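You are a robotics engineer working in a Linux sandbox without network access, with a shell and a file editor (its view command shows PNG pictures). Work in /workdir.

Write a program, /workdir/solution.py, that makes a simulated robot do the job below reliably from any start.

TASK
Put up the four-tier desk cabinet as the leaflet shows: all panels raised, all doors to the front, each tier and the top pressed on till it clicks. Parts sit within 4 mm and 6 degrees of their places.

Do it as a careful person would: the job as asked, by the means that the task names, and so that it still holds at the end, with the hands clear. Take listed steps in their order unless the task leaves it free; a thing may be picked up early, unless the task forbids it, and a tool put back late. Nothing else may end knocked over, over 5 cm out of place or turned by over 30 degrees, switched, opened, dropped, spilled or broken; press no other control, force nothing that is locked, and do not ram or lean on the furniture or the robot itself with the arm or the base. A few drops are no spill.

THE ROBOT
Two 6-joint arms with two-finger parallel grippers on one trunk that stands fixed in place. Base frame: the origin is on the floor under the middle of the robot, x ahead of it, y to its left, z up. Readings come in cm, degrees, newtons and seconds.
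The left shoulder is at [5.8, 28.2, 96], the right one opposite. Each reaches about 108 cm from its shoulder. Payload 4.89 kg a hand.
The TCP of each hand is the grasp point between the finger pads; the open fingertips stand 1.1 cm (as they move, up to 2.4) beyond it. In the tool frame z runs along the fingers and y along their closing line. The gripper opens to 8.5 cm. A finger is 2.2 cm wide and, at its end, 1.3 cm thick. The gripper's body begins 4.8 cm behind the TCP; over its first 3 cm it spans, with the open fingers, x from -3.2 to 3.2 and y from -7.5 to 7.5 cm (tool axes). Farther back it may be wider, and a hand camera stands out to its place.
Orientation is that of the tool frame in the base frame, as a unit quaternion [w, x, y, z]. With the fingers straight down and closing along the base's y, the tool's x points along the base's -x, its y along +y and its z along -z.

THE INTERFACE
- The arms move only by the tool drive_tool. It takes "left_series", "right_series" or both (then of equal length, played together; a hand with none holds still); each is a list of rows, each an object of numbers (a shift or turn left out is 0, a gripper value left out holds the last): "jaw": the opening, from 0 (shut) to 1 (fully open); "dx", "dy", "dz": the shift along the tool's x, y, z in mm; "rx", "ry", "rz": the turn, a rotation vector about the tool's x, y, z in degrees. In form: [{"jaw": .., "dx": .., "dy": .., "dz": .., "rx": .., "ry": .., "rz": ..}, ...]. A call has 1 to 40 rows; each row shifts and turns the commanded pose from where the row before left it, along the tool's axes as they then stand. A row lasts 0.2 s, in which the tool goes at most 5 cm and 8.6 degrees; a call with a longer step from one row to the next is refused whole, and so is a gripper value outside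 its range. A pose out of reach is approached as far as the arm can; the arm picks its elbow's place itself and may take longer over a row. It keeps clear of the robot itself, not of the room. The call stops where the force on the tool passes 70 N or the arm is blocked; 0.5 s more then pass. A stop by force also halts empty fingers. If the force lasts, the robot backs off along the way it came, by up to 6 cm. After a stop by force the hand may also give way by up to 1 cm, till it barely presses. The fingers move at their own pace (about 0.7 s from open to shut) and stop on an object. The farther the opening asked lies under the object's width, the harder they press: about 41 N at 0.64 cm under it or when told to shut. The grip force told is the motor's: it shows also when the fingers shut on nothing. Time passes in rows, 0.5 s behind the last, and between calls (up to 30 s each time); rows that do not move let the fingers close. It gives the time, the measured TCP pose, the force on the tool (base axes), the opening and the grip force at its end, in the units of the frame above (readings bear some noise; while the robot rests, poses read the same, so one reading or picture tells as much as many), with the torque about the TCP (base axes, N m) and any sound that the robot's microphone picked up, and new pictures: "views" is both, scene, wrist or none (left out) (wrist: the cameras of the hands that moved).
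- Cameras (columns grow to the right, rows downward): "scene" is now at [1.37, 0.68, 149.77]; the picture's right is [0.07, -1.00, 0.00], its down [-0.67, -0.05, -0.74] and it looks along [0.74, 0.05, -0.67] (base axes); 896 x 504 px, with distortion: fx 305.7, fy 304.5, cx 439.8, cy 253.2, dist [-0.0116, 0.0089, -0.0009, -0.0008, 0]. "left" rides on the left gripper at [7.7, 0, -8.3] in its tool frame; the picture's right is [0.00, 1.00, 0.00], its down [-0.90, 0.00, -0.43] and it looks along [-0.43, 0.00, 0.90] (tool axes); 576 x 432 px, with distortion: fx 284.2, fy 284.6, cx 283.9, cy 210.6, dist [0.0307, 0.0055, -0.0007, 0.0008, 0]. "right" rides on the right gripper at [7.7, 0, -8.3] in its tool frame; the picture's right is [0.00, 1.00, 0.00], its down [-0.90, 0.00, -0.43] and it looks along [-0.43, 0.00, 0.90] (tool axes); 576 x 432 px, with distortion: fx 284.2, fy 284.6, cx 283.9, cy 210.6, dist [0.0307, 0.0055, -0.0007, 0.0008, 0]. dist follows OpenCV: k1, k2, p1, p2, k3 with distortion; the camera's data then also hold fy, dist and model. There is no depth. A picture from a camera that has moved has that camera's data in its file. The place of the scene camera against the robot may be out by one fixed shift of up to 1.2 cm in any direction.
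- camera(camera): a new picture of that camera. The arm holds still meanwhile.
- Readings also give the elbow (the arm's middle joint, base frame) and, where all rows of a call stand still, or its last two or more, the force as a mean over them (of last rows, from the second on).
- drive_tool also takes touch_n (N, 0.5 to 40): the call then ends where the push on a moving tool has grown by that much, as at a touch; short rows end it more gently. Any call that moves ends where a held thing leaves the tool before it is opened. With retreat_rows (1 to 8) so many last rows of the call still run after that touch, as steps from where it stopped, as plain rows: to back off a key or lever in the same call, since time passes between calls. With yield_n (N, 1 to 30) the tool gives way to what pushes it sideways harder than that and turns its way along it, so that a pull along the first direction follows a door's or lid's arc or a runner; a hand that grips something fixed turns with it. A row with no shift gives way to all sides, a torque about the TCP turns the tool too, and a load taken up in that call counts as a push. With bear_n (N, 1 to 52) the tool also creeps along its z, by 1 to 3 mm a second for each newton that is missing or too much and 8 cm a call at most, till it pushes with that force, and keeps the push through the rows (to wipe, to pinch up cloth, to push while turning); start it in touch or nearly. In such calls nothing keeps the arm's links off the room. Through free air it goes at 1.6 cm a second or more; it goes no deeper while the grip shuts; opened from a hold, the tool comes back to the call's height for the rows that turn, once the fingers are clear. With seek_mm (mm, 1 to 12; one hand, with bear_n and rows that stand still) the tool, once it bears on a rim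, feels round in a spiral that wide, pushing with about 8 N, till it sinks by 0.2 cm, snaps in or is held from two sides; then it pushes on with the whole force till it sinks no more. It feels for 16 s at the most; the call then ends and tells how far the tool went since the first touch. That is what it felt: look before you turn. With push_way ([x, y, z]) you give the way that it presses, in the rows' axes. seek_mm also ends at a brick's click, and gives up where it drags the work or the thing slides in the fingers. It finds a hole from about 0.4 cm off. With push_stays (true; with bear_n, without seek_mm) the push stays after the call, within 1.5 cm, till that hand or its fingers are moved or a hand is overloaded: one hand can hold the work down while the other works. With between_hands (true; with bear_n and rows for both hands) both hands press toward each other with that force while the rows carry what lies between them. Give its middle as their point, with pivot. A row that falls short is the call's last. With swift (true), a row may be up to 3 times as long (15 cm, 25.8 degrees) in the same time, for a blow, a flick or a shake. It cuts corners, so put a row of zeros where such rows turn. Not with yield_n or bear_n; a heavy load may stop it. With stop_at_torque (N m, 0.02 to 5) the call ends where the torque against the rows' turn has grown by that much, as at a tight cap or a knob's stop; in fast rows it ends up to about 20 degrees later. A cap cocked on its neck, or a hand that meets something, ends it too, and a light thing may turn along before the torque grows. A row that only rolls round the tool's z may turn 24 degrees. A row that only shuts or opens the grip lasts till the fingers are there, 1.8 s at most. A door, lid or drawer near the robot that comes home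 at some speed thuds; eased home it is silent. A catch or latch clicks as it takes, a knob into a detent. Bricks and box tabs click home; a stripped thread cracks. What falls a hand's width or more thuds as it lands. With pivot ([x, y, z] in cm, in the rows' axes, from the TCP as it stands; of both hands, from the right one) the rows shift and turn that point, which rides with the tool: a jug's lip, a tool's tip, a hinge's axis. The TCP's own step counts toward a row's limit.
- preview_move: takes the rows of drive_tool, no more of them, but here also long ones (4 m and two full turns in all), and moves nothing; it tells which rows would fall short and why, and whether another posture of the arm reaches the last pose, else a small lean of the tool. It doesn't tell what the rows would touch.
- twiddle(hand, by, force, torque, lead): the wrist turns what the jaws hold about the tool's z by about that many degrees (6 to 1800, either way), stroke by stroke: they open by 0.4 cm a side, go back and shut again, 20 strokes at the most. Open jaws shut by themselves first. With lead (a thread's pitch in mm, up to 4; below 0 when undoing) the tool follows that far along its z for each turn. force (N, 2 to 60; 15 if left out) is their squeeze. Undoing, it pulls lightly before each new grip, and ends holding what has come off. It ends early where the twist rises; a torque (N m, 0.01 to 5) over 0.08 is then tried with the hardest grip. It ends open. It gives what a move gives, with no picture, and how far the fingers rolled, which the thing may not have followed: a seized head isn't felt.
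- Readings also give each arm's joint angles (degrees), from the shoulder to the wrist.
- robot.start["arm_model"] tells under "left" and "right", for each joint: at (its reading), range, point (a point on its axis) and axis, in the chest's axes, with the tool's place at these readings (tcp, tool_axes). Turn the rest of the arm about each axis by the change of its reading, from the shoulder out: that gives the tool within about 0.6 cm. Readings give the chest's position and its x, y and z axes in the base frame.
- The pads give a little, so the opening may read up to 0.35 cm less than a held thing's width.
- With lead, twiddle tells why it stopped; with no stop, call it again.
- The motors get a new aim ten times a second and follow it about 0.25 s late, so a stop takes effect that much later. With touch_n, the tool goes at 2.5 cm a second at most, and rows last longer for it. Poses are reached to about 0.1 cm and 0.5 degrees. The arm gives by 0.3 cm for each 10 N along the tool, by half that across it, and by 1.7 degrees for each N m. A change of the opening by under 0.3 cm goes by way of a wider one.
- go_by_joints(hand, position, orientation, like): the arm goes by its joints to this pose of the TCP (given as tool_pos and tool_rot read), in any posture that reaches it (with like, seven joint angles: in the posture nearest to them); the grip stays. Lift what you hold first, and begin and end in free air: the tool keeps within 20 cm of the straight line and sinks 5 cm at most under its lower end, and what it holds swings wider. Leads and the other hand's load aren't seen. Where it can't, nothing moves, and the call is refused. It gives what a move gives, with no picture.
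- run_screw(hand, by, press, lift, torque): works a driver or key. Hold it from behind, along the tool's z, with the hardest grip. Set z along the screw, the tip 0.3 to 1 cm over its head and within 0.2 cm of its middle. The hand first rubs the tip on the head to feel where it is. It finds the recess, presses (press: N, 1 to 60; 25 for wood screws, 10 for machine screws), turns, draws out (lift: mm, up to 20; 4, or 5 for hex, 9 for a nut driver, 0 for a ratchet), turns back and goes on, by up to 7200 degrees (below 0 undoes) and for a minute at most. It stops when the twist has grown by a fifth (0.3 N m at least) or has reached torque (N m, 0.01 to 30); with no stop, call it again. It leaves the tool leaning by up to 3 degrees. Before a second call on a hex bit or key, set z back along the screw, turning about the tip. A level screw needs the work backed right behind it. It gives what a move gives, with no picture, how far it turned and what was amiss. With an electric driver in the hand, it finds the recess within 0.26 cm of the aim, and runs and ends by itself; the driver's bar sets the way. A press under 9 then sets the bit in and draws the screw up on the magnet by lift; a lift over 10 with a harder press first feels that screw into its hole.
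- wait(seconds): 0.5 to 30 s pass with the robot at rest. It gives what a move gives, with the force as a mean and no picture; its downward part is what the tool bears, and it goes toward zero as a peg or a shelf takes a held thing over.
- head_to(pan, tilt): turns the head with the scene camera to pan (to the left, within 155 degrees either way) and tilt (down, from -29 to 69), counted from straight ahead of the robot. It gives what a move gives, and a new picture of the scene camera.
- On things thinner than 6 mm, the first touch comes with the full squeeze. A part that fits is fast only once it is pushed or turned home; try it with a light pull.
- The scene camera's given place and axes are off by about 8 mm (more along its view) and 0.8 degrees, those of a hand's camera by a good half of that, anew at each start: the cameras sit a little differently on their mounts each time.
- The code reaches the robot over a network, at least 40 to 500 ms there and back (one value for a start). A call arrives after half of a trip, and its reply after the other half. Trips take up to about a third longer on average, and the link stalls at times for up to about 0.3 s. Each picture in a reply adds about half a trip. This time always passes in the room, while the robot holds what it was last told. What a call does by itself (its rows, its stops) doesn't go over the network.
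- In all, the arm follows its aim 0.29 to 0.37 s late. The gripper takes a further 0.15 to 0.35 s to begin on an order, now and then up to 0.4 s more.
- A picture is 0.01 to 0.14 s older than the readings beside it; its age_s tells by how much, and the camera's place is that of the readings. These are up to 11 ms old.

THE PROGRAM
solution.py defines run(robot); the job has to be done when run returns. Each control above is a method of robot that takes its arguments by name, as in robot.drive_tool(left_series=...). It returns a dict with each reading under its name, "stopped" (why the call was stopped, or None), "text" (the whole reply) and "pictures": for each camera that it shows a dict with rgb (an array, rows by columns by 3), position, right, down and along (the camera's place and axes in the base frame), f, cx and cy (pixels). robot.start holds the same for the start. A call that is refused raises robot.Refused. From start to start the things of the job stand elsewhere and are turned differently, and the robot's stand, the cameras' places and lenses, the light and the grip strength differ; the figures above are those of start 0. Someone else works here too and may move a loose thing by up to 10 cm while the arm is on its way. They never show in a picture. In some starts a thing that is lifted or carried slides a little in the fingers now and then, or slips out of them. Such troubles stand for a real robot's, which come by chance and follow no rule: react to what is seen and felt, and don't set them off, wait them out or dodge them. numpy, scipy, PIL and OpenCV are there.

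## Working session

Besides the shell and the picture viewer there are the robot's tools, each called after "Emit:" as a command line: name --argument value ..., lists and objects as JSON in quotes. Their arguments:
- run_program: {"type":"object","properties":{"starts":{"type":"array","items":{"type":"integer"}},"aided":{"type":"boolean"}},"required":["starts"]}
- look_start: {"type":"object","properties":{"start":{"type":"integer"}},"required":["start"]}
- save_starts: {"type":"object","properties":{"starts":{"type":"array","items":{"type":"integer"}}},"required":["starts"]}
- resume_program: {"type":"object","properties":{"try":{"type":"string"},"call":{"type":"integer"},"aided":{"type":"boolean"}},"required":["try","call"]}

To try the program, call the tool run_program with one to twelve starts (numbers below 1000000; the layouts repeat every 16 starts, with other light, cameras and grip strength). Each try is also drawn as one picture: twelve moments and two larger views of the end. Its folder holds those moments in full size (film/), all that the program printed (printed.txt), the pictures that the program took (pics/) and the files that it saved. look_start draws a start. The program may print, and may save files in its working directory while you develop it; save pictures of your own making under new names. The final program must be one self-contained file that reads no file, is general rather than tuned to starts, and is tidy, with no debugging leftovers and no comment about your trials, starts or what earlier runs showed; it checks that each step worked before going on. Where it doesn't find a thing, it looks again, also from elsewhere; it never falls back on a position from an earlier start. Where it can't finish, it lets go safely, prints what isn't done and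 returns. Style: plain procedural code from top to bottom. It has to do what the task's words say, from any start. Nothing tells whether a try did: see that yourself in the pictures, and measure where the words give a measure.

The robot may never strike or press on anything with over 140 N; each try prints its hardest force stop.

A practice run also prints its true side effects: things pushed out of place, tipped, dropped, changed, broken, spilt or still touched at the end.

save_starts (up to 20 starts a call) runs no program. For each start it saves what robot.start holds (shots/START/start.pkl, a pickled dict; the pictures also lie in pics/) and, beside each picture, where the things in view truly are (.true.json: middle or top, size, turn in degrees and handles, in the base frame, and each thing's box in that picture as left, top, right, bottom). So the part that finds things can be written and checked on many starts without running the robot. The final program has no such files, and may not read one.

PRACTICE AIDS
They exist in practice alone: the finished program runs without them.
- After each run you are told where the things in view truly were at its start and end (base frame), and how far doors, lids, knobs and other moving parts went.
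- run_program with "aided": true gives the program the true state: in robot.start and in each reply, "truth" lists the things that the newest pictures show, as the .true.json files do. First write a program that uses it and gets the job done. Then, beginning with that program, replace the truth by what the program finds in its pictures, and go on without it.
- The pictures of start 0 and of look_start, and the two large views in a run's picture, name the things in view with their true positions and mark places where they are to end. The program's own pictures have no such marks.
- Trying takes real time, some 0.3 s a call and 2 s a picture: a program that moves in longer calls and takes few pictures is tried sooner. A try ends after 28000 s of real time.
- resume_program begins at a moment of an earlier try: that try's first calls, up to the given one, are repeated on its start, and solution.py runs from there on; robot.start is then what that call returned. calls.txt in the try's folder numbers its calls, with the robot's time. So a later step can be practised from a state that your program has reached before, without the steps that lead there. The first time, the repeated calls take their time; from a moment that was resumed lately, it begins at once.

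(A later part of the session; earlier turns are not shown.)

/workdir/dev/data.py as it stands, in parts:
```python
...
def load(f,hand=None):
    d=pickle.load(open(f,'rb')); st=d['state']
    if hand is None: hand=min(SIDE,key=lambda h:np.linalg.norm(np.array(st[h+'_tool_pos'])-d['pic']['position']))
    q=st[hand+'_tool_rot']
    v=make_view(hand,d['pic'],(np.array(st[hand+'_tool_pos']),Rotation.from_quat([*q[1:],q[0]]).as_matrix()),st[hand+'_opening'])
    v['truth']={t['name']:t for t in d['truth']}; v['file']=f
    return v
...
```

Emit:
run_program --starts '[36,37,38,39,40,41,42,44,45,46]' --aided false

```text
start 36: the program ran to its end; ended at 932 s after 381 calls; force stops 0; side effects: none; picture: runs/030_start36/film.png
truly, at the start (base frame, cm): white desk tier middle [74.4, -5.9, 75.2], turned -88.0 degrees; blue desk tier middle [71.0, 18.3, 75.2], turned -89.0 degrees; green desk tier middle [72.5, -29.9, 75.2], turned -88.0 degrees; pink desk tier middle [94.6, 13.5, 75.2], turned -85.0 degrees; desk cabinet top middle [95.9, -30.9, 75.3], turned -100.0 degrees; green desk tier door frame middle [68.4, -30.1, 75.2], turned to -0.0 degrees (shut 0.0, open 90.0); green desk tier left door middle [68.7, -26.0, 75.3], turned to -0.0 degrees (shut 0.0, open 95.0); green desk tier right door middle [68.9, -34.1, 75.3], turned to -0.0 degrees (shut 0.0, open 95.0); blue desk tier left door middle [67.2, 22.3, 75.3], turned to -0.0 degrees (shut 0.0, open 95.0); green desk tier left side panel middle [72.3, -23.7, 75.8], turned to -0.0 degrees (shut 0.0, open 90.0); blue desk tier left side panel middle [70.9, 24.5, 75.8], turned to -0.0 degrees (shut 0.0, open 90.0); blue desk tier door frame middle [66.9, 18.2, 75.2], turned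 to -0.0 degrees (shut 0.0, open 90.0); green desk tier right side panel middle [72.7, -36.2, 75.8], turned to -0.0 degrees (shut 0.0, open 90.0); green desk tier back panel middle [76.3, -29.8, 75.2], turned to -0.0 degrees (shut 0.0, open 90.0); blue desk tier right door middle [67.3, 14.2, 75.3], turned to -0.0 degrees (shut 0.0, open 95.0); blue desk tier right side panel middle [71.1, 12.0, 75.8], turned to -0.0 degrees (shut 0.0, open 90.0)
truly, at the end (base frame, cm): white desk tier middle [73.5, -5.7, 75.2], turned -90.0 degrees; blue desk tier middle [73.5, -5.7, 82.8], turned -90.0 degrees; green desk tier middle [73.5, -5.7, 90.4], turned -90.0 degrees; pink desk tier middle [73.5, -5.7, 98.0], turned -90.0 degrees; desk cabinet top middle [73.5, -5.7, 105.7], turned -89.0 degrees; pink desk tier right side panel middle [73.5, -15.2, 101.7], turned to 90.0 degrees (shut 0.0, open 90.0); pink desk tier right door middle [66.2, -9.8, 101.5], turned to 0.0 degrees (shut 0.0, open 95.0); green desk tier right side panel middle [73.5, -15.2, 94.1], turned to 90.0 degrees (shut 0.0, open 90.0); green desk tier right door middle [66.2, -9.8, 93.9], turned to 0.0 degrees (shut 0.0, open 95.0); pink desk tier door frame middle [66.2, -5.8, 101.1], turned to 90.0 degrees (shut 0.0, open 90.0); blue desk tier right side panel middle [73.5, -15.2, 86.5], turned to 90.0 degrees (shut 0.0, open 90.0)
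truly, parts that move: green desk tier door frame turns from 0 (shut) to 90 (open) degrees: -0 at the start, -0 to 90 on the way, 90 at the end; green desk tier left door turns from 0 (shut) to 95 (open) degrees: -0 at the start, -0 to -0 on the way, 0 at the end; green desk tier right door turns from 0 (shut) to 95 (open) degrees: -0 at the start, -0 to -0 on the way, 0 at the end; blue desk tier left door turns from 0 (shut) to 95 (open) degrees: -0 at the start, -0 to -0 on the way, 0 at the end; green desk tier left side panel turns from 0 (shut) to 90 (open) degrees: -0 at the start, -0 to 90 on the way, 90 at the end; blue desk tier left side panel turns from 0 (shut) to 90 (open) degrees: -0 at the start, -0 to 90 on the way, 90 at the end; blue desk tier door frame turns from 0 (shut) to 90 (open) degrees: -0 at the start, -0 to 90 on the way, 90 at the end; green desk tier right side panel turns from 0 (shut) to 90 (open) degrees: -0 at the start, -0 to 90 on the way, 90 at the end
The cabinet is up.

start 37: the program ran to its end; ended at 849 s after 402 calls; force stops 0; side effects: none; picture: runs/030_start37/film.png
truly, at the start (base frame, cm): white desk tier middle [78.1, 0.2, 75.2], turned -84.0 degrees; blue desk tier middle [77.9, 23.9, 75.2], turned -85.0 degrees; green desk tier middle [77.2, -24.8, 75.2], turned -87.0 degrees; pink desk tier middle [100.3, 21.5, 75.2], turned -85.0 degrees; desk cabinet top middle [99.7, -17.0, 75.3], turned -91.0 degrees; green desk tier right door middle [73.7, -29.0, 75.3], turned to -0.0 degrees (shut 0.0, open 95.0); green desk tier door frame middle [73.1, -25.0, 75.2], turned to -0.0 degrees (shut 0.0, open 90.0); green desk tier right side panel middle [77.5, -31.1, 75.8], turned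 to -0.0 degrees (shut 0.0, open 90.0); green desk tier left door middle [73.3, -21.0, 75.3], turned to -0.0 degrees (shut 0.0, open 95.0); blue desk tier left door middle [73.9, 27.6, 75.3], turned to -0.0 degrees (shut 0.0, open 95.0); blue desk tier left side panel middle [77.4, 30.1, 75.8], turned to -0.0 degrees (shut 0.0, open 90.0); blue desk tier door frame middle [73.8, 23.5, 75.2], turned to -0.0 degrees (shut 0.0, open 90.0); green desk tier left side panel middle [76.9, -18.6, 75.8], turned to -0.0 degrees (shut 0.0, open 90.0); green desk tier back panel middle [81.0, -24.7, 75.2], turned to -0.0 degrees (shut 0.0, open 90.0); blue desk tier right door middle [74.6, 19.5, 75.3], turned to -0.0 degrees (shut 0.0, open 95.0); blue desk tier right side panel middle [78.5, 17.7, 75.8], turned to -0.0 degrees (shut 0.0, open 90.0)
truly, at the end (base frame, cm): white desk tier middle [78.1, 0.3, 75.2], turned -90.0 degrees; blue desk tier middle [78.1, 0.3, 82.8], turned -90.0 degrees; green desk tier middle [78.1, 0.3, 90.4], turned -90.0 degrees; pink desk tier middle [78.1, 0.3, 98.0], turned -90.0 degrees; desk cabinet top middle [78.1, 0.3, 105.7], turned -90.0 degrees
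truly, parts that move: green desk tier right door turns from 0 (shut) to 95 (open) degrees: -0 at the start, -0 to -0 on the way, 0 at the end; green desk tier door frame turns from 0 (shut) to 90 (open) degrees: -0 at the start, -0 to 90 on the way, 90 at the end; green desk tier right side panel turns from 0 (shut) to 90 (open) degrees: -0 at the start, -0 to 90 on the way, 90 at the end; green desk tier left door turns from 0 (shut) to 95 (open) degrees: -0 at the start, -0 to -0 on the way, 0 at the end; blue desk tier left door turns from 0 (shut) to 95 (open) degrees: -0 at the start, -0 to -0 on the way, 0 at the end; blue desk tier left side panel turns from 0 (shut) to 90 (open) degrees: -0 at the start, -0 to 90 on the way, 90 at the end; blue desk tier door frame turns from 0 (shut) to 90 (open) degrees: -0 at the start, -0 to 90 on the way, 90 at the end; green desk tier left side panel turns from 0 (shut) to 90 (open) degrees: -0 at the start, -0 to 90 on the way, 90 at the end
The cabinet is up.

start 38: the program ran to its end; ended at 923 s after 381 calls; force stops 0; side effects: none; picture: runs/030_start38/film.png
truly, at the start (base frame, cm): white desk tier middle [76.4, 0.8, 75.2], turned -86.0 degrees; blue desk tier middle [72.6, 25.3, 75.2], turned -83.0 degrees; green desk tier middle [72.7, -22.8, 75.2], turned -83.0 degrees; pink desk tier middle [91.4, 24.1, 75.2], turned -92.0 degrees; desk cabinet top middle [92.1, -22.1, 75.3], turned -86.0 degrees; green desk tier left door middle [68.6, -19.2, 75.3], turned to -0.0 degrees (shut 0.0, open 95.0); green desk tier door frame middle [68.6, -23.3, 75.2], turned to -0.0 degrees (shut 0.0, open 90.0); green desk tier right door middle [69.5, -27.2, 75.3], turned to -0.0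 degrees (shut 0.0, open 95.0); green desk tier left side panel middle [72.0, -16.6, 75.8], turned to -0.0 degrees (shut 0.0, open 90.0); green desk tier right side panel middle [73.5, -29.0, 75.8], turned to -0.0 degrees (shut 0.0, open 90.0); green desk tier back panel middle [76.5, -22.4, 75.2], turned to -0.0 degrees (shut 0.0, open 90.0); blue desk tier left door middle [68.4, 28.8, 75.3], turned to -0.0 degrees (shut 0.0, open 95.0); blue desk tier door frame middle [68.5, 24.8, 75.2], turned to -0.0 degrees (shut 0.0, open 90.0); blue desk tier left side panel middle [71.9, 31.5, 75.8], turned to -0.0 degrees (shut 0.0, open 90.0); blue desk tier right door middle [69.4, 20.8, 75.3], turned to -0.0 degrees (shut 0.0, open 95.0); blue desk tier right side panel middle [73.3, 19.1, 75.8], turned to -0.0 degrees (shut 0.0, open 90.0)
truly, at the end (base frame, cm): white desk tier middle [73.6, 0.7, 75.2], turned -90.0 degrees; blue desk tier middle [73.6, 0.7, 82.8], turned -91.0 degrees; green desk tier middle [73.6, 0.7, 90.4], turned -91.0 degrees; pink desk tier middle [73.6, 0.7, 98.0], turned -91.0 degrees; desk cabinet top middle [73.6, 0.7, 105.7], turned -91.0 degrees; pink desk tier left side panel middle [73.8, 10.2, 101.7], turned to 90.0 degrees (shut 0.0, open 90.0); pink desk tier right side panel middle [73.5, -8.8, 101.7], turned to 90.0 degrees (shut 0.0, open 90.0); pink desk tier left door middle [66.4, 4.8, 101.5], turned to 0.0 degrees (shut 0.0, open 95.0); green desk tier left side panel middle [73.8, 10.2, 94.1], turned to 90.0 degrees (shut 0.0, open 90.0)
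truly, parts that move: green desk tier left door turns from 0 (shut) to 95 (open) degrees: -0 at the start, -0 to -0 on the way, 0 at the end; green desk tier door frame turns from 0 (shut) to 90 (open) degrees: -0 at the start, -0 to 90 on the way, 90 at the end; green desk tier right door turns from 0 (shut) to 95 (open) degrees: -0 at the start, -0 to -0 on the way, 0 at the end; green desk tier left side panel turns from 0 (shut) to 90 (open) degrees: -0 at the start, -0 to 90 on the way, 90 at the end; green desk tier right side panel turns from 0 (shut) to 90 (open) degrees: -0 at the start, -0 to 90 on the way, 90 at the end; green desk tier back panel turns from 0 (shut) to 90 (open) degrees: -0 at the start, -0 to 90 on the way, 90 at the end; blue desk tier left door turns from 0 (shut) to 95 (open) degrees: -0 at the start, -0 to -0 on the way, -0 at the end; blue desk tier door frame turns from 0 (shut) to 90 (open) degrees: -0 at the start, -0 to 90 on the way, 90 at the end
The cabinet is up.

start 39: the program ran to its end; ended at 908 s after 368 calls; force stops 0; side effects: none; picture: runs/030_start39/film.png
truly, at the start (base frame, cm): white desk tier middle [77.6, -10.2, 75.2], turned -85.0 degrees; blue desk tier middle [73.4, 13.4, 75.2], turned -86.0 degrees; green desk tier middle [71.7, -34.0, 75.2], turned -88.0 degrees; pink desk tier middle [93.5, 14.1, 75.2], turned -95.0 degrees; desk cabinet top middle [92.3, -32.6, 75.3], turned -3.0 degrees; blue desk tier left side panel middle [72.9, 19.6, 75.8], turned to -0.0 degrees (shut 0.0, open 90.0); blue desk tier left door middle [69.4, 17.1, 75.3], turned to -0.0 degrees (shut 0.0, open 95.0); blue desk tier door frame middle [69.3, 13.1, 75.2], turned to -0.0 degrees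 (shut 0.0, open 90.0); blue desk tier back panel middle [77.2, 13.7, 75.2], turned to -0.0 degrees (shut 0.0, open 90.0); blue desk tier right door middle [70.0, 9.1, 75.3], turned to -0.0 degrees (shut 0.0, open 95.0); blue desk tier right side panel middle [73.9, 7.2, 75.8], turned to -0.0 degrees (shut 0.0, open 90.0); green desk tier right door middle [68.1, -38.1, 75.3], turned to -0.0 degrees (shut 0.0, open 95.0); pink desk tier left door middle [90.1, 18.4, 75.3], turned to -0.0 degrees (shut 0.0, open 95.0); green desk tier door frame middle [67.6, -34.1, 75.2], turned to -0.0 degrees (shut 0.0, open 90.0); green desk tier right side panel middle [71.9, -40.2, 75.8], turned to -0.0 degrees (shut 0.0, open 90.0); pink desk tier door frame middle [89.4, 14.4, 75.2], turned to -0.0 degrees (shut 0.0, open 90.0)
truly, at the end (base frame, cm): white desk tier middle [75.3, -10.2, 75.2], turned -90.0 degrees; blue desk tier middle [75.3, -10.2, 82.8], turned -90.0 degrees; green desk tier middle [75.3, -10.2, 90.4], turned -89.0 degrees; pink desk tier middle [75.3, -10.2, 98.0], turned -90.0 degrees; desk cabinet top middle [75.3, -10.2, 105.7], turned -89.0 degrees; pink desk tier right side panel middle [75.3, -19.6, 101.7], turned to 90.0 degrees (shut 0.0, open 90.0); pink desk tier right door middle [68.0, -14.2, 101.5], turned to 0.0 degrees (shut 0.0, open 95.0); green desk tier right side panel middle [75.4, -19.6, 94.1], turned to 90.0 degrees (shut 0.0, open 90.0); green desk tier right door middle [68.0, -14.3, 93.9], turned to 0.0 degrees (shut 0.0, open 95.0); pink desk tier door frame middle [68.0, -10.2, 101.1], turned to 90.0 degrees (shut 0.0, open 90.0); blue desk tier right side panel middle [75.3, -19.6, 86.5], turned to 90.0 degrees (shut 0.0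, open 90.0); green desk tier door frame middle [68.0, -10.2, 93.5], turned to 90.0 degrees (shut 0.0, open 90.0); blue desk tier right door middle [68.0, -14.2, 86.3], turned to 0.0 degrees (shut 0.0, open 95.0); pink desk tier left door middle [68.0, -6.2, 101.5], turned to 0.0 degrees (shut 0.0, open 95.0)
truly, parts that move: blue desk tier left side panel turns from 0 (shut) to 90 (open) degrees: -0 at the start, -0 to 90 on the way, 90 at the end; blue desk tier left door turns from 0 (shut) to 95 (open) degrees: -0 at the start, -0 to -0 on the way, 0 at the end; blue desk tier door frame turns from 0 (shut) to 90 (open) degrees: -0 at the start, -0 to 90 on the way, 90 at the end; blue desk tier back panel turns from 0 (shut) to 90 (open) degrees: -0 at the start, -0 to 90 on the way, 90 at the end; blue desk tier right door turns from 0 (shut) to 95 (open) degrees: -0 at the start, -0 to -0 on the way, 0 at the end; blue desk tier right side panel turns from 0 (shut) to 90 (open) degrees: -0 at the start, -0 to 90 on the way, 90 at the end; green desk tier right door turns from 0 (shut) to 95 (open) degrees: -0 at the start, -0 to -0 on the way, 0 at the end; pink desk tier left door turns from 0 (shut) to 95 (open) degrees: -0 at the start, -0 to -0 on the way, 0 at the end
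The cabinet is up.

start 40: the program ran to its end; ended at 930 s after 393 calls; force stops 0; side effects: none; picture: runs/030_start40/film.png
truly, at the start (base frame, cm): white desk tier middle [76.8, -3.7, 75.2], turned -95.0 degrees; blue desk tier middle [77.6, 21.2, 75.2], turned -90.0 degrees; green desk tier middle [77.6, -26.8, 75.2], turned -92.0 degrees; pink desk tier middle [96.3, 18.0, 75.2], turned -89.0 degrees; desk cabinet top middle [95.7, -25.4, 75.3], turned -90.0 degrees; blue desk tier left door middle [73.9, 25.3, 75.3], turned to -0.0 degrees (shut 0.0, open 95.0); blue desk tier door frame middle [73.5, 21.2, 75.2], turned to -0.0 degrees (shut 0.0, open 90.0); blue desk tier left side panel middle [77.6, 27.5, 75.8], turned to -0.0 degrees (shut 0.0, open 90.0); blue desk tier right door middle [73.8, 17.2, 75.3], turned to -0.0 degrees (shut 0.0, open 95.0); blue desk tier right side panel middle [77.5, 15.0, 75.8], turned to -0.0 degrees (shut 0.0, open 90.0); green desk tier right door middle [73.8, -30.7, 75.3], turned to -0.0 degrees (shut 0.0, open 95.0); blue desk tier back panel middle [81.4, 21.2, 75.2], turned to -0.0 degrees (shut 0.0, open 90.0); green desk tier door frame middle [73.5, -26.6, 75.2], turned to -0.0 degrees (shut 0.0, open 90.0); green desk tier right side panel middle [77.5, -33.0, 75.8], turned to -0.0 degrees (shut 0.0, open 90.0); green desk tier left door middle [74.1, -22.6, 75.3], turned to -0.0 degrees (shut 0.0, open 95.0); green desk tier left side panel middle [77.8, -20.5, 75.8], turned to -0.0 degrees (shut 0.0, open 90.0)
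truly, at the end (base frame, cm): white desk tier middle [77.1, -3.4, 75.2], turned -90.0 degrees; blue desk tier middle [77.1, -3.4, 82.8], turned -89.0 degrees; green desk tier middle [77.1, -3.4, 90.4], turned -90.0 degrees; pink desk tier middle [77.1, -3.4, 98.0], turned -89.0 degrees; desk cabinet top middle [77.1, -3.4, 105.7], turned -90.0 degrees; pink desk tier right side panel middle [77.2, -12.9, 101.7], turned to 90.0 degrees (shut 0.0, open 90.0); pink desk tier right door middle [69.9, -7.5, 101.5], turned to 0.0 degrees (shut 0.0, open 95.0); green desk tier right side panel middle [77.1, -12.9, 94.1], turned to 90.0 degrees (shut 0.0, open 90.0)
truly, parts that move: blue desk tier left door turns from 0 (shut) to 95 (open) degrees: -0 at the start, -0 to -0 on the way, 0 at the end; blue desk tier door frame turns from 0 (shut) to 90 (open) degrees: -0 at the start, -0 to 90 on the way, 90 at the end; blue desk tier left side panel turns from 0 (shut) to 90 (open) degrees: -0 at the start, -0 to 90 on the way, 90 at the end; blue desk tier right door turns from 0 (shut) to 95 (open) degrees: -0 at the start, -0 to -0 on the way, 0 at the end; blue desk tier right side panel turns from 0 (shut) to 90 (open) degrees: -0 at the start, -0 to 90 on the way, 90 at the end; green desk tier right door turns from 0 (shut) to 95 (open) degrees: -0 at the start, -0 to -0 on the way, 0 at the end; blue desk tier back panel turns from 0 (shut) to 90 (open) degrees: -0 at the start, -0 to 90 on the way, 90 at the end; green desk tier door frame turns from 0 (shut) to 90 (open) degrees: -0 at the start, -0 to 90 on the way, 90 at the end
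The cabinet is up.

start 41: the program ran to its end; ended at 882 s after 367 calls; force stops 0; side effects: none; picture: runs/030_start41/film.png
truly, at the start (base frame, cm): white desk tier middle [78.3, 0.4, 75.2], turned -71.0 degrees; blue desk tier middle [72.8, 24.3, 75.2], turned -89.0 degrees; green desk tier middle [73.8, -23.4, 75.2], turned -90.0 degrees; pink desk tier middle [92.5, 25.6, 75.2], turned -100.0 degrees; desk cabinet top middle [91.2, -26.5, 75.3], turned -91.0 degrees; green desk tier door frame middle [69.7, -23.4, 75.2], turned to -0.0 degrees (shut 0.0, open 90.0); green desk tier left door middle [70.1, -19.4, 75.3], turned to -0.0 degrees (shut 0.0, open 95.0); green desk tier right door middle [70.0, -27.4, 75.3], turned to -0.0 degrees (shut 0.0, open 95.0); green desk tier left side panel middle [73.8, -17.2, 75.8], turned to -0.0 degrees (shut 0.0, open 90.0); green desk tier right side panel middle [73.7, -29.7, 75.8], turned to -0.0 degrees (shut 0.0, open 90.0); blue desk tier left door middle [69.0, 28.3, 75.3], turned to -0.0 degrees (shut 0.0, open 95.0); blue desk tier left side panel middle [72.7, 30.6, 75.8], turned to -0.0 degrees (shut 0.0, open 90.0); blue desk tier door frame middle [68.7, 24.3, 75.2], turned to -0.0 degrees (shut 0.0, open 90.0); green desk tier back panel middle [77.6, -23.5, 75.2], turned to -0.0 degrees (shut 0.0, open 90.0); blue desk tier right door middle [69.1, 20.2, 75.3], turned to -0.0 degrees (shut 0.0, open 95.0); blue desk tier right side panel middle [72.9, 18.1, 75.8], turned to -0.0 degrees (shut 0.0, open 90.0)
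truly, at the end (base frame, cm): white desk tier middle [75.7, 0.4, 75.2], turned -90.0 degrees; blue desk tier middle [75.7, 0.4, 82.8], turned -90.0 degrees; green desk tier middle [75.7, 0.4, 90.4], turned -90.0 degrees; pink desk tier middle [75.7, 0.4, 98.0], turned -90.0 degrees; desk cabinet top middle [75.7, 0.4, 105.7], turned -90.0 degrees; pink desk tier left side panel middle [75.7, 9.9, 101.7], turned to 90.0 degrees (shut 0.0, open 90.0); pink desk tier right side panel middle [75.8, -9.1, 101.7], turned to 90.0 degrees (shut 0.0, open 90.0)
truly, parts that move: green desk tier door frame turns from 0 (shut) to 90 (open) degrees: -0 at the start, -0 to 90 on the way, 90 at the end; green desk tier left door turns from 0 (shut) to 95 (open) degrees: -0 at the start, -0 to -0 on the way, 0 at the end; green desk tier right door turns from 0 (shut) to 95 (open) degrees: -0 at the start, -0 to -0 on the way, 0 at the end; green desk tier left side panel turns from 0 (shut) to 90 (open) degrees: -0 at the start, -0 to 90 on the way, 90 at the end; green desk tier right side panel turns from 0 (shut) to 90 (open) degrees: -0 at the start, -0 to 90 on the way, 90 at the end; blue desk tier left door turns from 0 (shut) to 95 (open) degrees: -0 at the start, -0 to -0 on the way, 0 at the end; blue desk tier left side panel turns from 0 (shut) to 90 (open) degrees: -0 at the start, -0 to 90 on the way, 90 at the end; blue desk tier door frame turns from 0 (shut) to 90 (open) degrees: -0 at the start, -0 to 90 on the way, 90 at the end
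The cabinet is up.

start 42: the program ran to its end; ended at 963 s after 429 calls; force stops 0; side effects: none; picture: runs/030_start42/film.png
truly, at the start (base frame, cm): white desk tier middle [78.5, -0.7, 75.2], turned -95.0 degrees; blue desk tier middle [73.6, 25.5, 75.2], turned -94.0 degrees; green desk tier middle [73.1, -23.6, 75.2], turned -86.0 degrees; pink desk tier middle [92.6, 24.7, 75.2], turned -95.0 degrees; desk cabinet top middle [91.3, -23.3, 75.3], turned -89.0 degrees; blue desk tier right door middle [69.6, 21.7, 75.3], turned to -0.0 degrees (shut 0.0, open 95.0); blue desk tier door frame middle [69.5, 25.8, 75.2], turned to -0.0 degrees (shut 0.0, open 90.0); blue desk tier right side panel middle [73.1, 19.2, 75.8], turned to -0.0 degrees (shut 0.0, open 90.0); blue desk tier left door middle [70.2, 29.7, 75.3], turned to -0.0 degrees (shut 0.0, open 95.0); green desk tier left door middle [69.1, -19.8, 75.3], turned to -0.0 degrees (shut 0.0, open 95.0); green desk tier door frame middle [69.0, -23.9, 75.2], turned to -0.0 degrees (shut 0.0, open 90.0); blue desk tier left side panel middle [74.0, 31.7, 75.8], turned to -0.0 degrees (shut 0.0, open 90.0); blue desk tier back panel middle [77.4, 25.2, 75.2], turned to -0.0 degrees (shut 0.0, open 90.0); green desk tier left side panel middle [72.7, -17.4, 75.8], turned to -0.0 degrees (shut 0.0, open 90.0); white desk tier left door middle [75.1, 3.7, 75.3], turned to -0.0 degrees (shut 0.0, open 95.0); green desk tier right door middle [69.7, -27.9, 75.3], turned to -0.0 degrees (shut 0.0, open 95.0)
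truly, at the end (base frame, cm): white desk tier middle [76.3, -0.7, 75.2], turned -90.0 degrees; blue desk tier middle [76.3, -0.7, 82.8], turned -89.0 degrees; green desk tier middle [76.3, -0.7, 90.4], turned -89.0 degrees; pink desk tier middle [76.3, -0.7, 98.0], turned -89.0 degrees; desk cabinet top middle [76.3, -0.7, 105.7], turned -89.0 degrees; pink desk tier right side panel middle [76.4, -10.2, 101.7], turned to 90.0 degrees (shut 0.0, open 90.0)
truly, parts that move: blue desk tier right door turns from 0 (shut) to 95 (open) degrees: -0 at the start, -0 to -0 on the way, 0 at the end; blue desk tier door frame turns from 0 (shut) to 90 (open) degrees: -0 at the start, -0 to 90 on the way, 90 at the end; blue desk tier right side panel turns from 0 (shut) to 90 (open) degrees: -0 at the start, -0 to 90 on the way, 90 at the end; blue desk tier left door turns from 0 (shut) to 95 (open) degrees: -0 at the start, -0 to -0 on the way, 0 at the end; green desk tier left door turns from 0 (shut) to 95 (open) degrees: -0 at the start, -0 to -0 on the way, 0 at the end; green desk tier door frame turns from 0 (shut) to 90 (open) degrees: -0 at the start, -0 to 90 on the way, 90 at the end; blue desk tier left side panel turns from 0 (shut) to 90 (open) degrees: -0 at the start, -0 to 90 on the way, 90 at the end; blue desk tier back panel turns from 0 (shut) to 90 (open) degrees: -0 at the start, -0 to 90 on the way, 90 at the end
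The cabinet is up.

start 44: the program ran to its end; ended at 866 s after 384 calls; force stops 0; side effects: none; picture: runs/030_start44/film.png
truly, at the start (base frame, cm): white desk tier middle [76.0, -10.5, 75.2], turned -91.0 degrees; blue desk tier middle [73.5, 12.8, 75.2], turned -86.0 degrees; green desk tier middle [72.6, -33.5, 75.2], turned -93.0 degrees; pink desk tier middle [93.4, 19.1, 75.2], turned -76.0 degrees; desk cabinet top middle [92.8, -36.2, 75.3], turned -104.0 degrees; green desk tier door frame middle [68.4, -33.3, 75.2], turned to -0.0 degrees (shut 0.0, open 90.0); green desk tier right door middle [68.7, -37.4, 75.3], turned to -0.0 degrees (shut 0.0, open 95.0); green desk tier left door middle [69.1, -29.3, 75.3], turned to -0.0 degrees (shut 0.0, open 95.0); green desk tier right side panel middle [72.2, -39.8, 75.8], turned to -0.0 degrees (shut 0.0, open 90.0); green desk tier left side panel middle [72.9, -27.3, 75.8], turned to -0.0 degrees (shut 0.0, open 90.0); blue desk tier left door middle [69.6, 16.5, 75.3], turned to -0.0 degrees (shut 0.0, open 95.0); blue desk tier door frame middle [69.4, 12.5, 75.2], turned to -0.0 degrees (shut 0.0, open 90.0); green desk tier back panel middle [76.4, -33.7, 75.2], turned to -0.0 degrees (shut 0.0, open 90.0); blue desk tier right door middle [70.1, 8.5, 75.3], turned to -0.0 degrees (shut 0.0, open 95.0); blue desk tier left side panel middle [73.1, 19.0, 75.8], turned to -0.0 degrees (shut 0.0, open 90.0); blue desk tier right side panel middle [73.9, 6.5, 75.8], turned to -0.0 degrees (shut 0.0, open 90.0)
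truly, at the end (base frame, cm): white desk tier middle [73.6, -10.7, 75.2], turned -90.0 degrees; blue desk tier middle [73.6, -10.7, 82.8], turned -90.0 degrees; green desk tier middle [73.6, -10.7, 90.4], turned -90.0 degrees; pink desk tier middle [73.6, -10.7, 98.0], turned -90.0 degrees; desk cabinet top middle [73.6, -10.7, 105.7], turned -90.0 degrees; pink desk tier right side panel middle [73.6, -20.1, 101.7], turned to 90.0 degrees (shut 0.0, open 90.0); pink desk tier right door middle [66.3, -14.7, 101.5], turned to 0.0 degrees (shut 0.0, open 95.0); green desk tier right side panel middle [73.6, -20.1, 94.1], turned to 90.0 degrees (shut 0.0, open 90.0); green desk tier right door middle [66.3, -14.7, 93.9], turned to 0.0 degrees (shut 0.0, open 95.0); pink desk tier door frame middle [66.4, -10.6, 101.1], turned to 90.0 degrees (shut 0.0, open 90.0); blue desk tier right side panel middle [73.5, -20.1, 86.5], turned to 90.0 degrees (shut 0.0, open 90.0); green desk tier door frame middle [66.4, -10.6, 93.5], turned to 90.0 degrees (shut 0.0, open 90.0); blue desk tier right door middle [66.3, -14.6, 86.3], turned to 0.0 degrees (shut 0.0, open 95.0); pink desk tier left door middle [66.4, -6.6, 101.5], turned to 0.0 degrees (shut 0.0, open 95.0); green desk tier left door middle [66.4, -6.6, 93.9], turned to 0.0 degrees (shut 0.0, open 95.0)
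truly, parts that move: green desk tier door frame turns from 0 (shut) to 90 (open) degrees: -0 at the start, -0 to 90 on the way, 90 at the end; green desk tier right door turns from 0 (shut) to 95 (open) degrees: -0 at the start, -0 to -0 on the way, 0 at the end; green desk tier left door turns from 0 (shut) to 95 (open) degrees: -0 at the start, -0 to -0 on the way, 0 at the end; green desk tier right side panel turns from 0 (shut) to 90 (open) degrees: -0 at the start, -0 to 90 on the way, 90 at the end; green desk tier left side panel turns from 0 (shut) to 90 (open) degrees: -0 at the start, -0 to 90 on the way, 90 at the end; blue desk tier left door turns from 0 (shut) to 95 (open) degrees: -0 at the start, -0 to -0 on the way, 0 at the end; blue desk tier door frame turns from 0 (shut) to 90 (open) degrees: -0 at the start, -0 to 90 on the way, 90 at the end; green desk tier back panel turns from 0 (shut) to 90 (open) degrees: -0 at the start, -0 to 90 on the way, 90 at the end
The cabinet is up.

start 45: the program ran to its end; ended at 858 s after 382 calls; force stops 0; side effects: none; picture: runs/030_start45/film.png
truly, at the start (base frame, cm): white desk tier middle [78.0, 0.4, 75.2], turned -105.0 degrees; blue desk tier middle [71.3, 25.4, 75.2], turned -90.0 degrees; green desk tier middle [72.0, -23.7, 75.2], turned -95.0 degrees; pink desk tier middle [92.7, 27.4, 75.2], turned -111.0 degrees; desk cabinet top middle [92.2, -25.2, 75.3], turned -77.0 degrees; green desk tier right side panel middle [71.5, -29.9, 75.8], turned to -0.0 degrees (shut 0.0, open 90.0); green desk tier right door middle [68.0, -27.4, 75.3], turned to -0.0 degrees (shut 0.0, open 95.0); green desk tier back panel middle [75.8, -24.0, 75.2], turned to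 -0.0 degrees (shut 0.0, open 90.0); green desk tier door frame middle [67.9, -23.4, 75.2], turned to -0.0 degrees (shut 0.0, open 90.0); green desk tier left door middle [68.6, -19.4, 75.3], turned to -0.0 degrees (shut 0.0, open 95.0); green desk tier left side panel middle [72.5, -17.5, 75.8], turned to -0.0 degrees (shut 0.0, open 90.0); blue desk tier right door middle [67.6, 21.4, 75.3], turned to -0.0 degrees (shut 0.0, open 95.0); blue desk tier door frame middle [67.2, 25.4, 75.2], turned to -0.0 degrees (shut 0.0, open 90.0); blue desk tier right side panel middle [71.3, 19.2, 75.8], turned to -0.0 degrees (shut 0.0, open 90.0); blue desk tier left door middle [67.6, 29.5, 75.3], turned to -0.0 degrees (shut 0.0, open 95.0); blue desk tier left side panel middle [71.3, 31.7, 75.8], turned to -0.0 degrees (shut 0.0, open 90.0)
truly, at the end (base frame, cm): white desk tier middle [75.5, 0.5, 75.2], turned -90.0 degrees; blue desk tier middle [75.5, 0.5, 82.8], turned -90.0 degrees; green desk tier middle [75.5, 0.5, 90.4], turned -90.0 degrees; pink desk tier middle [75.5, 0.5, 98.0], turned -90.0 degrees; pink desk tier left side panel middle [75.5, 9.9, 101.7], turned to 90.0 degrees (shut 0.0, open 90.0); pink desk tier right side panel middle [75.5, -9.0, 101.7], turned to 90.0 degrees (shut 0.0, open 90.0)
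truly, parts that move: green desk tier right side panel turns from 0 (shut) to 90 (open) degrees: -0 at the start, -0 to 90 on the way, 90 at the end; green desk tier right door turns from 0 (shut) to 95 (open) degrees: -0 at the start, -0 to -0 on the way, 0 at the end; green desk tier back panel turns from 0 (shut) to 90 (open) degrees: -0 at the start, -0 to 90 on the way, 90 at the end; green desk tier door frame turns from 0 (shut) to 90 (open) degrees: -0 at the start, -0 to 90 on the way, 90 at the end; green desk tier left door turns from 0 (shut) to 95 (open) degrees: -0 at the start, -0 to -0 on the way, 0 at the end; green desk tier left side panel turns from 0 (shut) to 90 (open) degrees: -0 at the start, -0 to 90 on the way, 90 at the end; blue desk tier right door turns from 0 (shut) to 95 (open) degrees: -0 at the start, -0 to -0 on the way, 0 at the end; blue desk tier door frame turns from 0 (shut) to 90 (open) degrees: -0 at the start, -0 to 90 on the way, 90 at the end
The cabinet is up.

start 46: the program ran to its end; ended at 886 s after 406 calls; force stops 0; side effects: none; picture: runs/030_start46/film.png
truly, at the start (base frame, cm): white desk tier middle [78.4, 6.8, 75.2], turned -93.0 degrees; blue desk tier middle [76.2, 30.0, 75.2], turned -91.0 degrees; green desk tier middle [77.1, -17.1, 75.2], turned -84.0 degrees; pink desk tier middle [98.7, 23.2, 75.2], turned -95.0 degrees; desk cabinet top middle [98.1, -20.8, 75.3], turned -89.0 degrees; blue desk tier door frame middle [72.1, 30.1, 75.2], turned to -0.0 degrees (shut 0.0, open 90.0); blue desk tier left door middle [72.6, 34.1, 75.3], turned to -0.0 degrees (shut 0.0, open 95.0); blue desk tier right door middle [72.4, 26.1, 75.3], turned to -0.0 degrees (shut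 0.0, open 95.0); green desk tier right side panel middle [77.8, -23.3, 75.8], turned to -0.0 degrees (shut 0.0, open 90.0); green desk tier right door middle [73.9, -21.5, 75.3], turned to -0.0 degrees (shut 0.0, open 95.0); blue desk tier left side panel middle [76.4, 36.2, 75.8], turned to -0.0 degrees (shut 0.0, open 90.0); blue desk tier right side panel middle [76.1, 23.8, 75.8], turned to -0.0 degrees (shut 0.0, open 90.0); green desk tier door frame middle [73.0, -17.5, 75.2], turned to -0.0 degrees (shut 0.0, open 90.0); blue desk tier back panel middle [80.0, 29.9, 75.2], turned to -0.0 degrees (shut 0.0, open 90.0); green desk tier left door middle [73.0, -13.5, 75.3], turned to -0.0 degrees (shut 0.0, open 95.0); green desk tier back panel middle [80.9, -16.7, 75.2], turned to -0.0 degrees (shut 0.0, open 90.0)
truly, at the end (base frame, cm): white desk tier middle [78.6, 6.8, 75.2], turned -90.0 degrees; blue desk tier middle [78.6, 6.8, 82.8], turned -89.0 degrees; green desk tier middle [78.6, 6.8, 90.4], turned -90.0 degrees; pink desk tier middle [78.6, 6.8, 98.0], turned -89.0 degrees; desk cabinet top middle [78.6, 6.8, 105.7], turned -89.0 degrees; pink desk tier left side panel middle [78.5, 16.2, 101.7], turned to 90.0 degrees (shut 0.0, open 90.0); pink desk tier left door middle [71.3, 10.7, 101.5], turned to -0.0 degrees (shut 0.0, open 95.0); green desk tier left side panel middle [78.6, 16.2, 94.1], turned to 90.0 degrees (shut 0.0, open 90.0); green desk tier left door middle [71.3, 10.7, 93.9], turned to 0.0 degrees (shut 0.0, open 95.0); pink desk tier door frame middle [71.4, 6.7, 101.1], turned to 90.0 degrees (shut 0.0, open 90.0)
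truly, parts that move: blue desk tier door frame turns from 0 (shut) to 90 (open) degrees: -0 at the start, -0 to 90 on the way, 90 at the end; blue desk tier left door turns from 0 (shut) to 95 (open) degrees: -0 at the start, -0 to -0 on the way, -0 at the end; blue desk tier right door turns from 0 (shut) to 95 (open) degrees: -0 at the start, -0 to -0 on the way, 0 at the end; green desk tier right side panel turns from 0 (shut) to 90 (open) degrees: -0 at the start, -0 to 90 on the way, 90 at the end; green desk tier right door turns from 0 (shut) to 95 (open) degrees: -0 at the start, -0 to -0 on the way, 0 at the end; blue desk tier left side panel turns from 0 (shut) to 90 (open) degrees: -0 at the start, -0 to 90 on the way, 90 at the end; blue desk tier right side panel turns from 0 (shut) to 90 (open) degrees: -0 at the start, -0 to 90 on the way, 90 at the end; green desk tier door frame turns from 0 (shut) to 90 (open) degrees: -0 at the start, -0 to 90 on the way, 90 at the end
The cabinet is up.
```

```bash
cd /workdir; python - <<'E'
import glob
from PIL import Image, ImageDraw
ims=[]
for s in (36,37,38,39,40,41,42,44,45,46):
    f=sorted(glob.glob(f'runs/030_start{s}/pics/*.png'))[-1]
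    im=Image.open(f).convert('RGB').crop((90,0,490,330)); ImageDraw.Draw(im).text((5,5),f,fill='yellow'); ims.append(im)
W=Image.new('RGB',(400*5,330*2))
for i,im in enumerate(ims): W.paste(im,(400*(i%5),330*(i//5)))
W.save('pics/m1.png')
E
for d in runs/029_* runs/030_*; do echo $d $(ls $d/pics/*.png | wc -l) $(cmp $d/solution.py solution.py && echo same); done
```

```text
runs/029_start32 59 same
runs/029_start33 59 same
runs/029_start34 59 same
runs/029_start35 66 same
runs/029_start43 61 same
runs/029_start47 70 same
runs/030_start36 59 same
runs/030_start37 65 same
runs/030_start38 59 same
runs/030_start39 59 same
runs/030_start40 61 same
runs/030_start41 59 same
runs/030_start42 73 same
runs/030_start44 59 same
runs/030_start45 65 same
runs/030_start46 71 same
```

View /workdir/pics/m1.png

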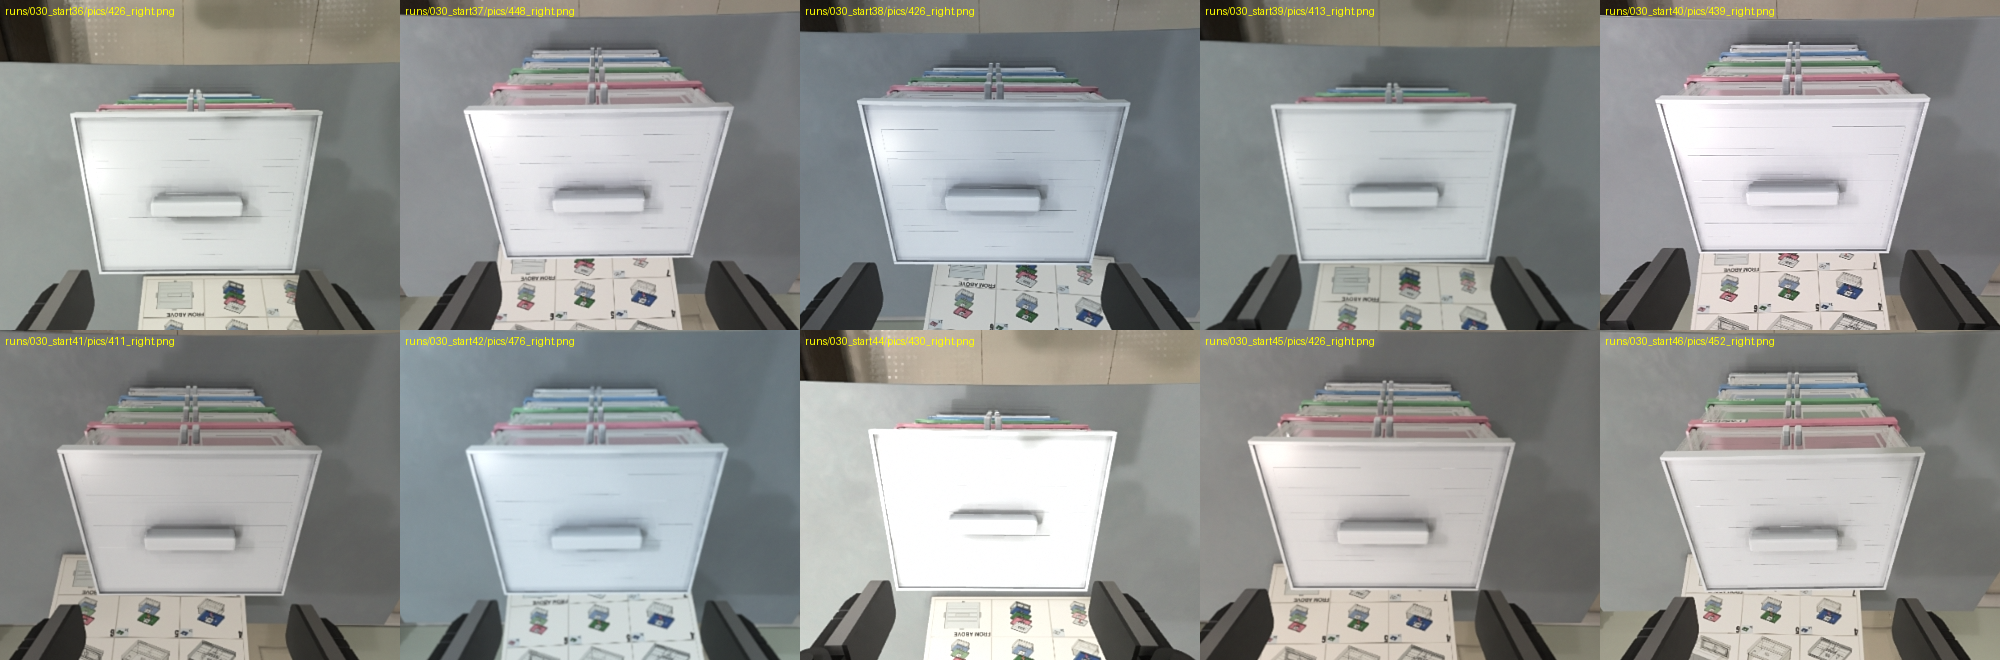

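```bash
cd /workdir; cat > dev/sheet.py <<'E'
import glob, sys, json, os
from PIL import Image, ImageDraw
d=sys.argv[1]; lo=int(sys.argv[2]) if len(sys.argv)>2 else 0; hi=int(sys.argv[3]) if len(sys.argv)>3 else 999
fs=sorted(glob.glob(f'runs/{d}/pics/*.png'))[lo:hi]
n=10 if len(fs)>30 else 6; w=2000//n; h=w*3//4
W=Image.new('RGB',(w*n,h*((len(fs)+n-1)//n)))
for i,f in enumerate(fs):
    im=Image.open(f).convert('RGB').rotate(180).resize((w,h)); ImageDraw.Draw(im).text((3,3),f'{i+lo} '+os.path.basename(f)[:-4],fill='yellow')
    W.paste(im,(w*(i%n),h*(i//n)))
W.save(sys.argv[4] if len(sys.argv)>4 else 'pics/m1.png')
E
python - <<'E'
import glob, json, os
for d in ['030_start36','029_start35','029_start43','029_start47','030_start37','030_start40','030_start42','030_start45','030_start46']:
    out=[]
    for f in sorted(glob.glob(f'/workdir/runs/{d}/pics/*.json')):
        j=json.load(open(f)); b=os.path.basename(f)
        out.append('%s%s:%d'%(b[:3],b[4],round(j['position'][2])))
    print(d,' '.join(out[9:]))
E
```

```text
030_start36 028r:102 030r:99 033r:99 044r:99 047r:99 058r:99 075r:99 090r:99 107r:99 123r:99 125r:99 135r:99 138l:99 148l:99 164l:99 180l:99 195l:99 209l:99 211l:99 214l:99 218l:87 220l:98 222l:98 234r:99 248r:99 262r:99 276r:99 290r:99 292r:107 294r:99 300r:86 302r:106 304r:106 317l:98 326l:99 341l:99 355l:99 370l:99 383l:99 385l:115 388l:99 393l:87 395l:113 397l:114 408r:122 411r:99 415r:87 417r:122 419r:122 426r:129
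029_start35 028r:102 030r:99 033r:99 044r:99 047r:99 059r:99 077r:99 092r:99 109r:99 124r:99 126r:99 135r:99 139l:99 149l:99 163l:99 178l:99 193l:99 208l:99 210l:99 212l:99 218l:87 220l:98 226l:115 228l:99 230l:99 233l:99 235l:99 240l:86 242l:98 244l:98 256r:99 270r:99 285r:99 299r:99 313r:99 315r:107 318r:99 323r:86 325r:106 327r:105 340l:98 348l:99 363l:99 377l:99 391l:99 406l:99 408l:113 410l:100 416l:86 418l:114 420l:113 433r:121 436r:98 441r:89 443r:123 445r:123 451r:128
029_start43 028r:102 030r:99 033r:99 044r:99 047r:99 058r:99 074r:99 090r:99 105r:99 122r:99 124r:99 134r:99 138l:99 147l:99 163l:99 177l:99 192l:99 206l:99 208l:100 210l:99 215l:87 217l:98 220l:98 232r:99 247r:99 261r:99 275r:99 289r:99 291r:107 293r:99 297r:86 300r:106 302r:106 307r:130 309r:115 317l:99 326l:99 340l:99 355l:99 370l:99 384l:99 386l:115 389l:99 393l:87 395l:113 397l:113 411r:122 413r:99 418r:86 420r:120 422r:120 429r:128
029_start47 028r:102 030r:99 034l:99 044l:99 047l:99 058l:99 074l:99 091l:99 107l:99 122l:99 124l:99 135l:99 137l:99 152l:99 166l:99 181l:99 196l:99 198l:99 200l:99 206l:86 208l:98 210l:98 223r:99 233r:99 248r:99 263r:99 277r:99 292r:99 294r:107 297r:99 301r:86 303r:106 305r:106 317l:99 325l:99 339l:99 353l:99 367l:99 381l:99 383l:114 386l:99 391l:87 393l:113 395l:113 407r:122 409r:99 413r:87 418r:115 420r:99 422r:122 424r:99 429r:87 431r:121 437r:115 439r:99 441r:122 443r:99 447r:87 450r:122 452r:122 460r:129
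030_start37 028r:102 030r:99 034l:99 044l:99 047l:99 058l:99 076l:99 092l:99 107l:99 122l:99 125l:99 134l:99 136l:99 151l:99 166l:99 180l:99 196l:99 198l:99 200l:99 205l:86 208l:98 210l:98 223r:99 231r:99 246r:99 261r:99 276r:99 290r:99 293r:107 295r:99 300r:86 302r:106 304r:105 318l:97 327l:99 341l:99 355l:99 369l:99 384l:99 386l:114 388l:99 393l:86 395l:113 397l:113 409r:121 411r:92 416r:82 418r:117 425r:115 427r:99 429r:121 431r:99 436r:88 438r:123 440r:123 448r:127
030_start40 029r:102 031r:99 034r:99 045r:99 050r:115 052r:99 062r:99 078r:99 094r:99 110r:99 121r:99 137r:99 139r:99 148r:99 152l:99 161l:99 176l:99 190l:99 205l:99 220l:99 222l:99 224l:99 230l:86 232l:98 234l:98 247r:99 262r:99 276r:99 291r:99 305r:99 307r:107 309r:99 314r:86 317r:106 319r:105 331l:98 340l:99 354l:99 368l:99 382l:99 397l:99 399l:114 401l:99 405l:86 407l:113 410l:113 421r:122 423r:99 427r:89 430r:123 432r:123 439r:127
030_start42 028r:102 030r:99 034l:99 045l:99 048l:100 059l:99 076l:99 091l:99 107l:99 122l:99 125l:99 135l:99 137l:99 153l:99 169l:99 184l:99 199l:99 202l:99 204l:99 208l:87 210l:98 212l:98 224r:99 234r:99 248r:99 263r:99 278r:99 292r:99 295r:107 297r:99 302r:86 304r:106 311r:115 313r:99 315r:99 317r:106 319r:99 324r:86 327r:106 329r:106 341l:99 351l:99 366l:99 380l:99 395l:99 409l:99 411l:114 413l:100 418l:86 420l:113 426l:115 428l:99 431l:99 433l:114 435l:99 440l:86 442l:113 444l:113 457r:122 459r:99 464r:87 466r:121 468r:122 476r:128
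030_start45 028r:102 030r:99 033r:99 043r:99 045r:99 055r:99 071r:99 087r:99 102r:99 117r:99 120r:99 130r:99 133l:99 148l:99 163l:99 178l:99 192l:99 195l:99 197l:99 201l:86 203l:98 205l:98 218r:99 233r:99 247r:99 261r:99 275r:99 277r:107 279r:99 283r:86 285r:106 287r:105 300l:99 309l:99 322l:99 336l:99 350l:99 364l:99 366l:114 368l:99 372l:86 374l:113 379l:115 382l:99 384l:99 386l:114 388l:99 392l:86 394l:113 396l:113 408r:122 410r:99 414r:87 416r:122 418r:122 426r:127
030_start46 028r:102 030r:99 034l:99 045l:99 048l:99 058l:99 074l:99 090l:99 105l:99 121l:99 123l:99 132l:99 135l:99 149l:99 164l:99 178l:99 193l:99 195l:99 197l:99 201l:86 203l:98 206l:98 219r:99 227r:99 241r:99 256r:99 269r:99 283r:99 285r:107 288r:99 292r:86 294r:106 296r:106 308l:103 316l:99 331l:99 345l:99 360l:99 373l:99 375l:114 378l:99 383l:86 385l:113 391l:115 393l:99 395l:99 397l:114 399l:99 404l:86 406l:113 408l:113 419r:120 422r:98 426r:82 431r:115 433r:99 435r:120 437r:99 441r:89 443r:123 446r:123 452r:126
```

```bash
cd /workdir; cat > dev/pick.py <<'E'
import glob, sys, os
from PIL import Image, ImageDraw
def sheet(rows, out, w=330):
    h=w*3//4; n=max(len(r[1]) for r in rows)
    W=Image.new('RGB',(w*n,h*len(rows)))
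    for j,(d,ids) in enumerate(rows):
        for i,k in enumerate(ids):
            f=glob.glob(f'runs/{d}/pics/{k:03d}_*.png')[0]
            im=Image.open(f).convert('RGB').rotate(180).resize((w,h)); ImageDraw.Draw(im).text((3,3),d+' '+os.path.basename(f)[:-4],fill='yellow')
            W.paste(im,(w*i,h*j))
    W.save(out)
E
python - <<'E'
exec(open('dev/pick.py').read())
sheet([('030_start37',[409,411,416,418,425,427]),('030_start40',[34,45,50,52,62,78]),('030_start42',[297,302,304,311,313,319]),
       ('030_start42',[413,418,420,426,428,435]),('030_start45',[368,372,374,379,382,388])],'pics/m1.png')
sheet([('030_start46',[378,383,385,391,393,399]),('030_start46',[419,422,426,431,433,437]),('029_start35',[212,218,220,226,228,230]),
       ('029_start43',[297,300,302,307,309,317]),('029_start47',[409,413,418,420,424,429]),('029_start47',[429,431,437,439,443,447])],'pics/m2.png')
E
```

```text
(no output)
```

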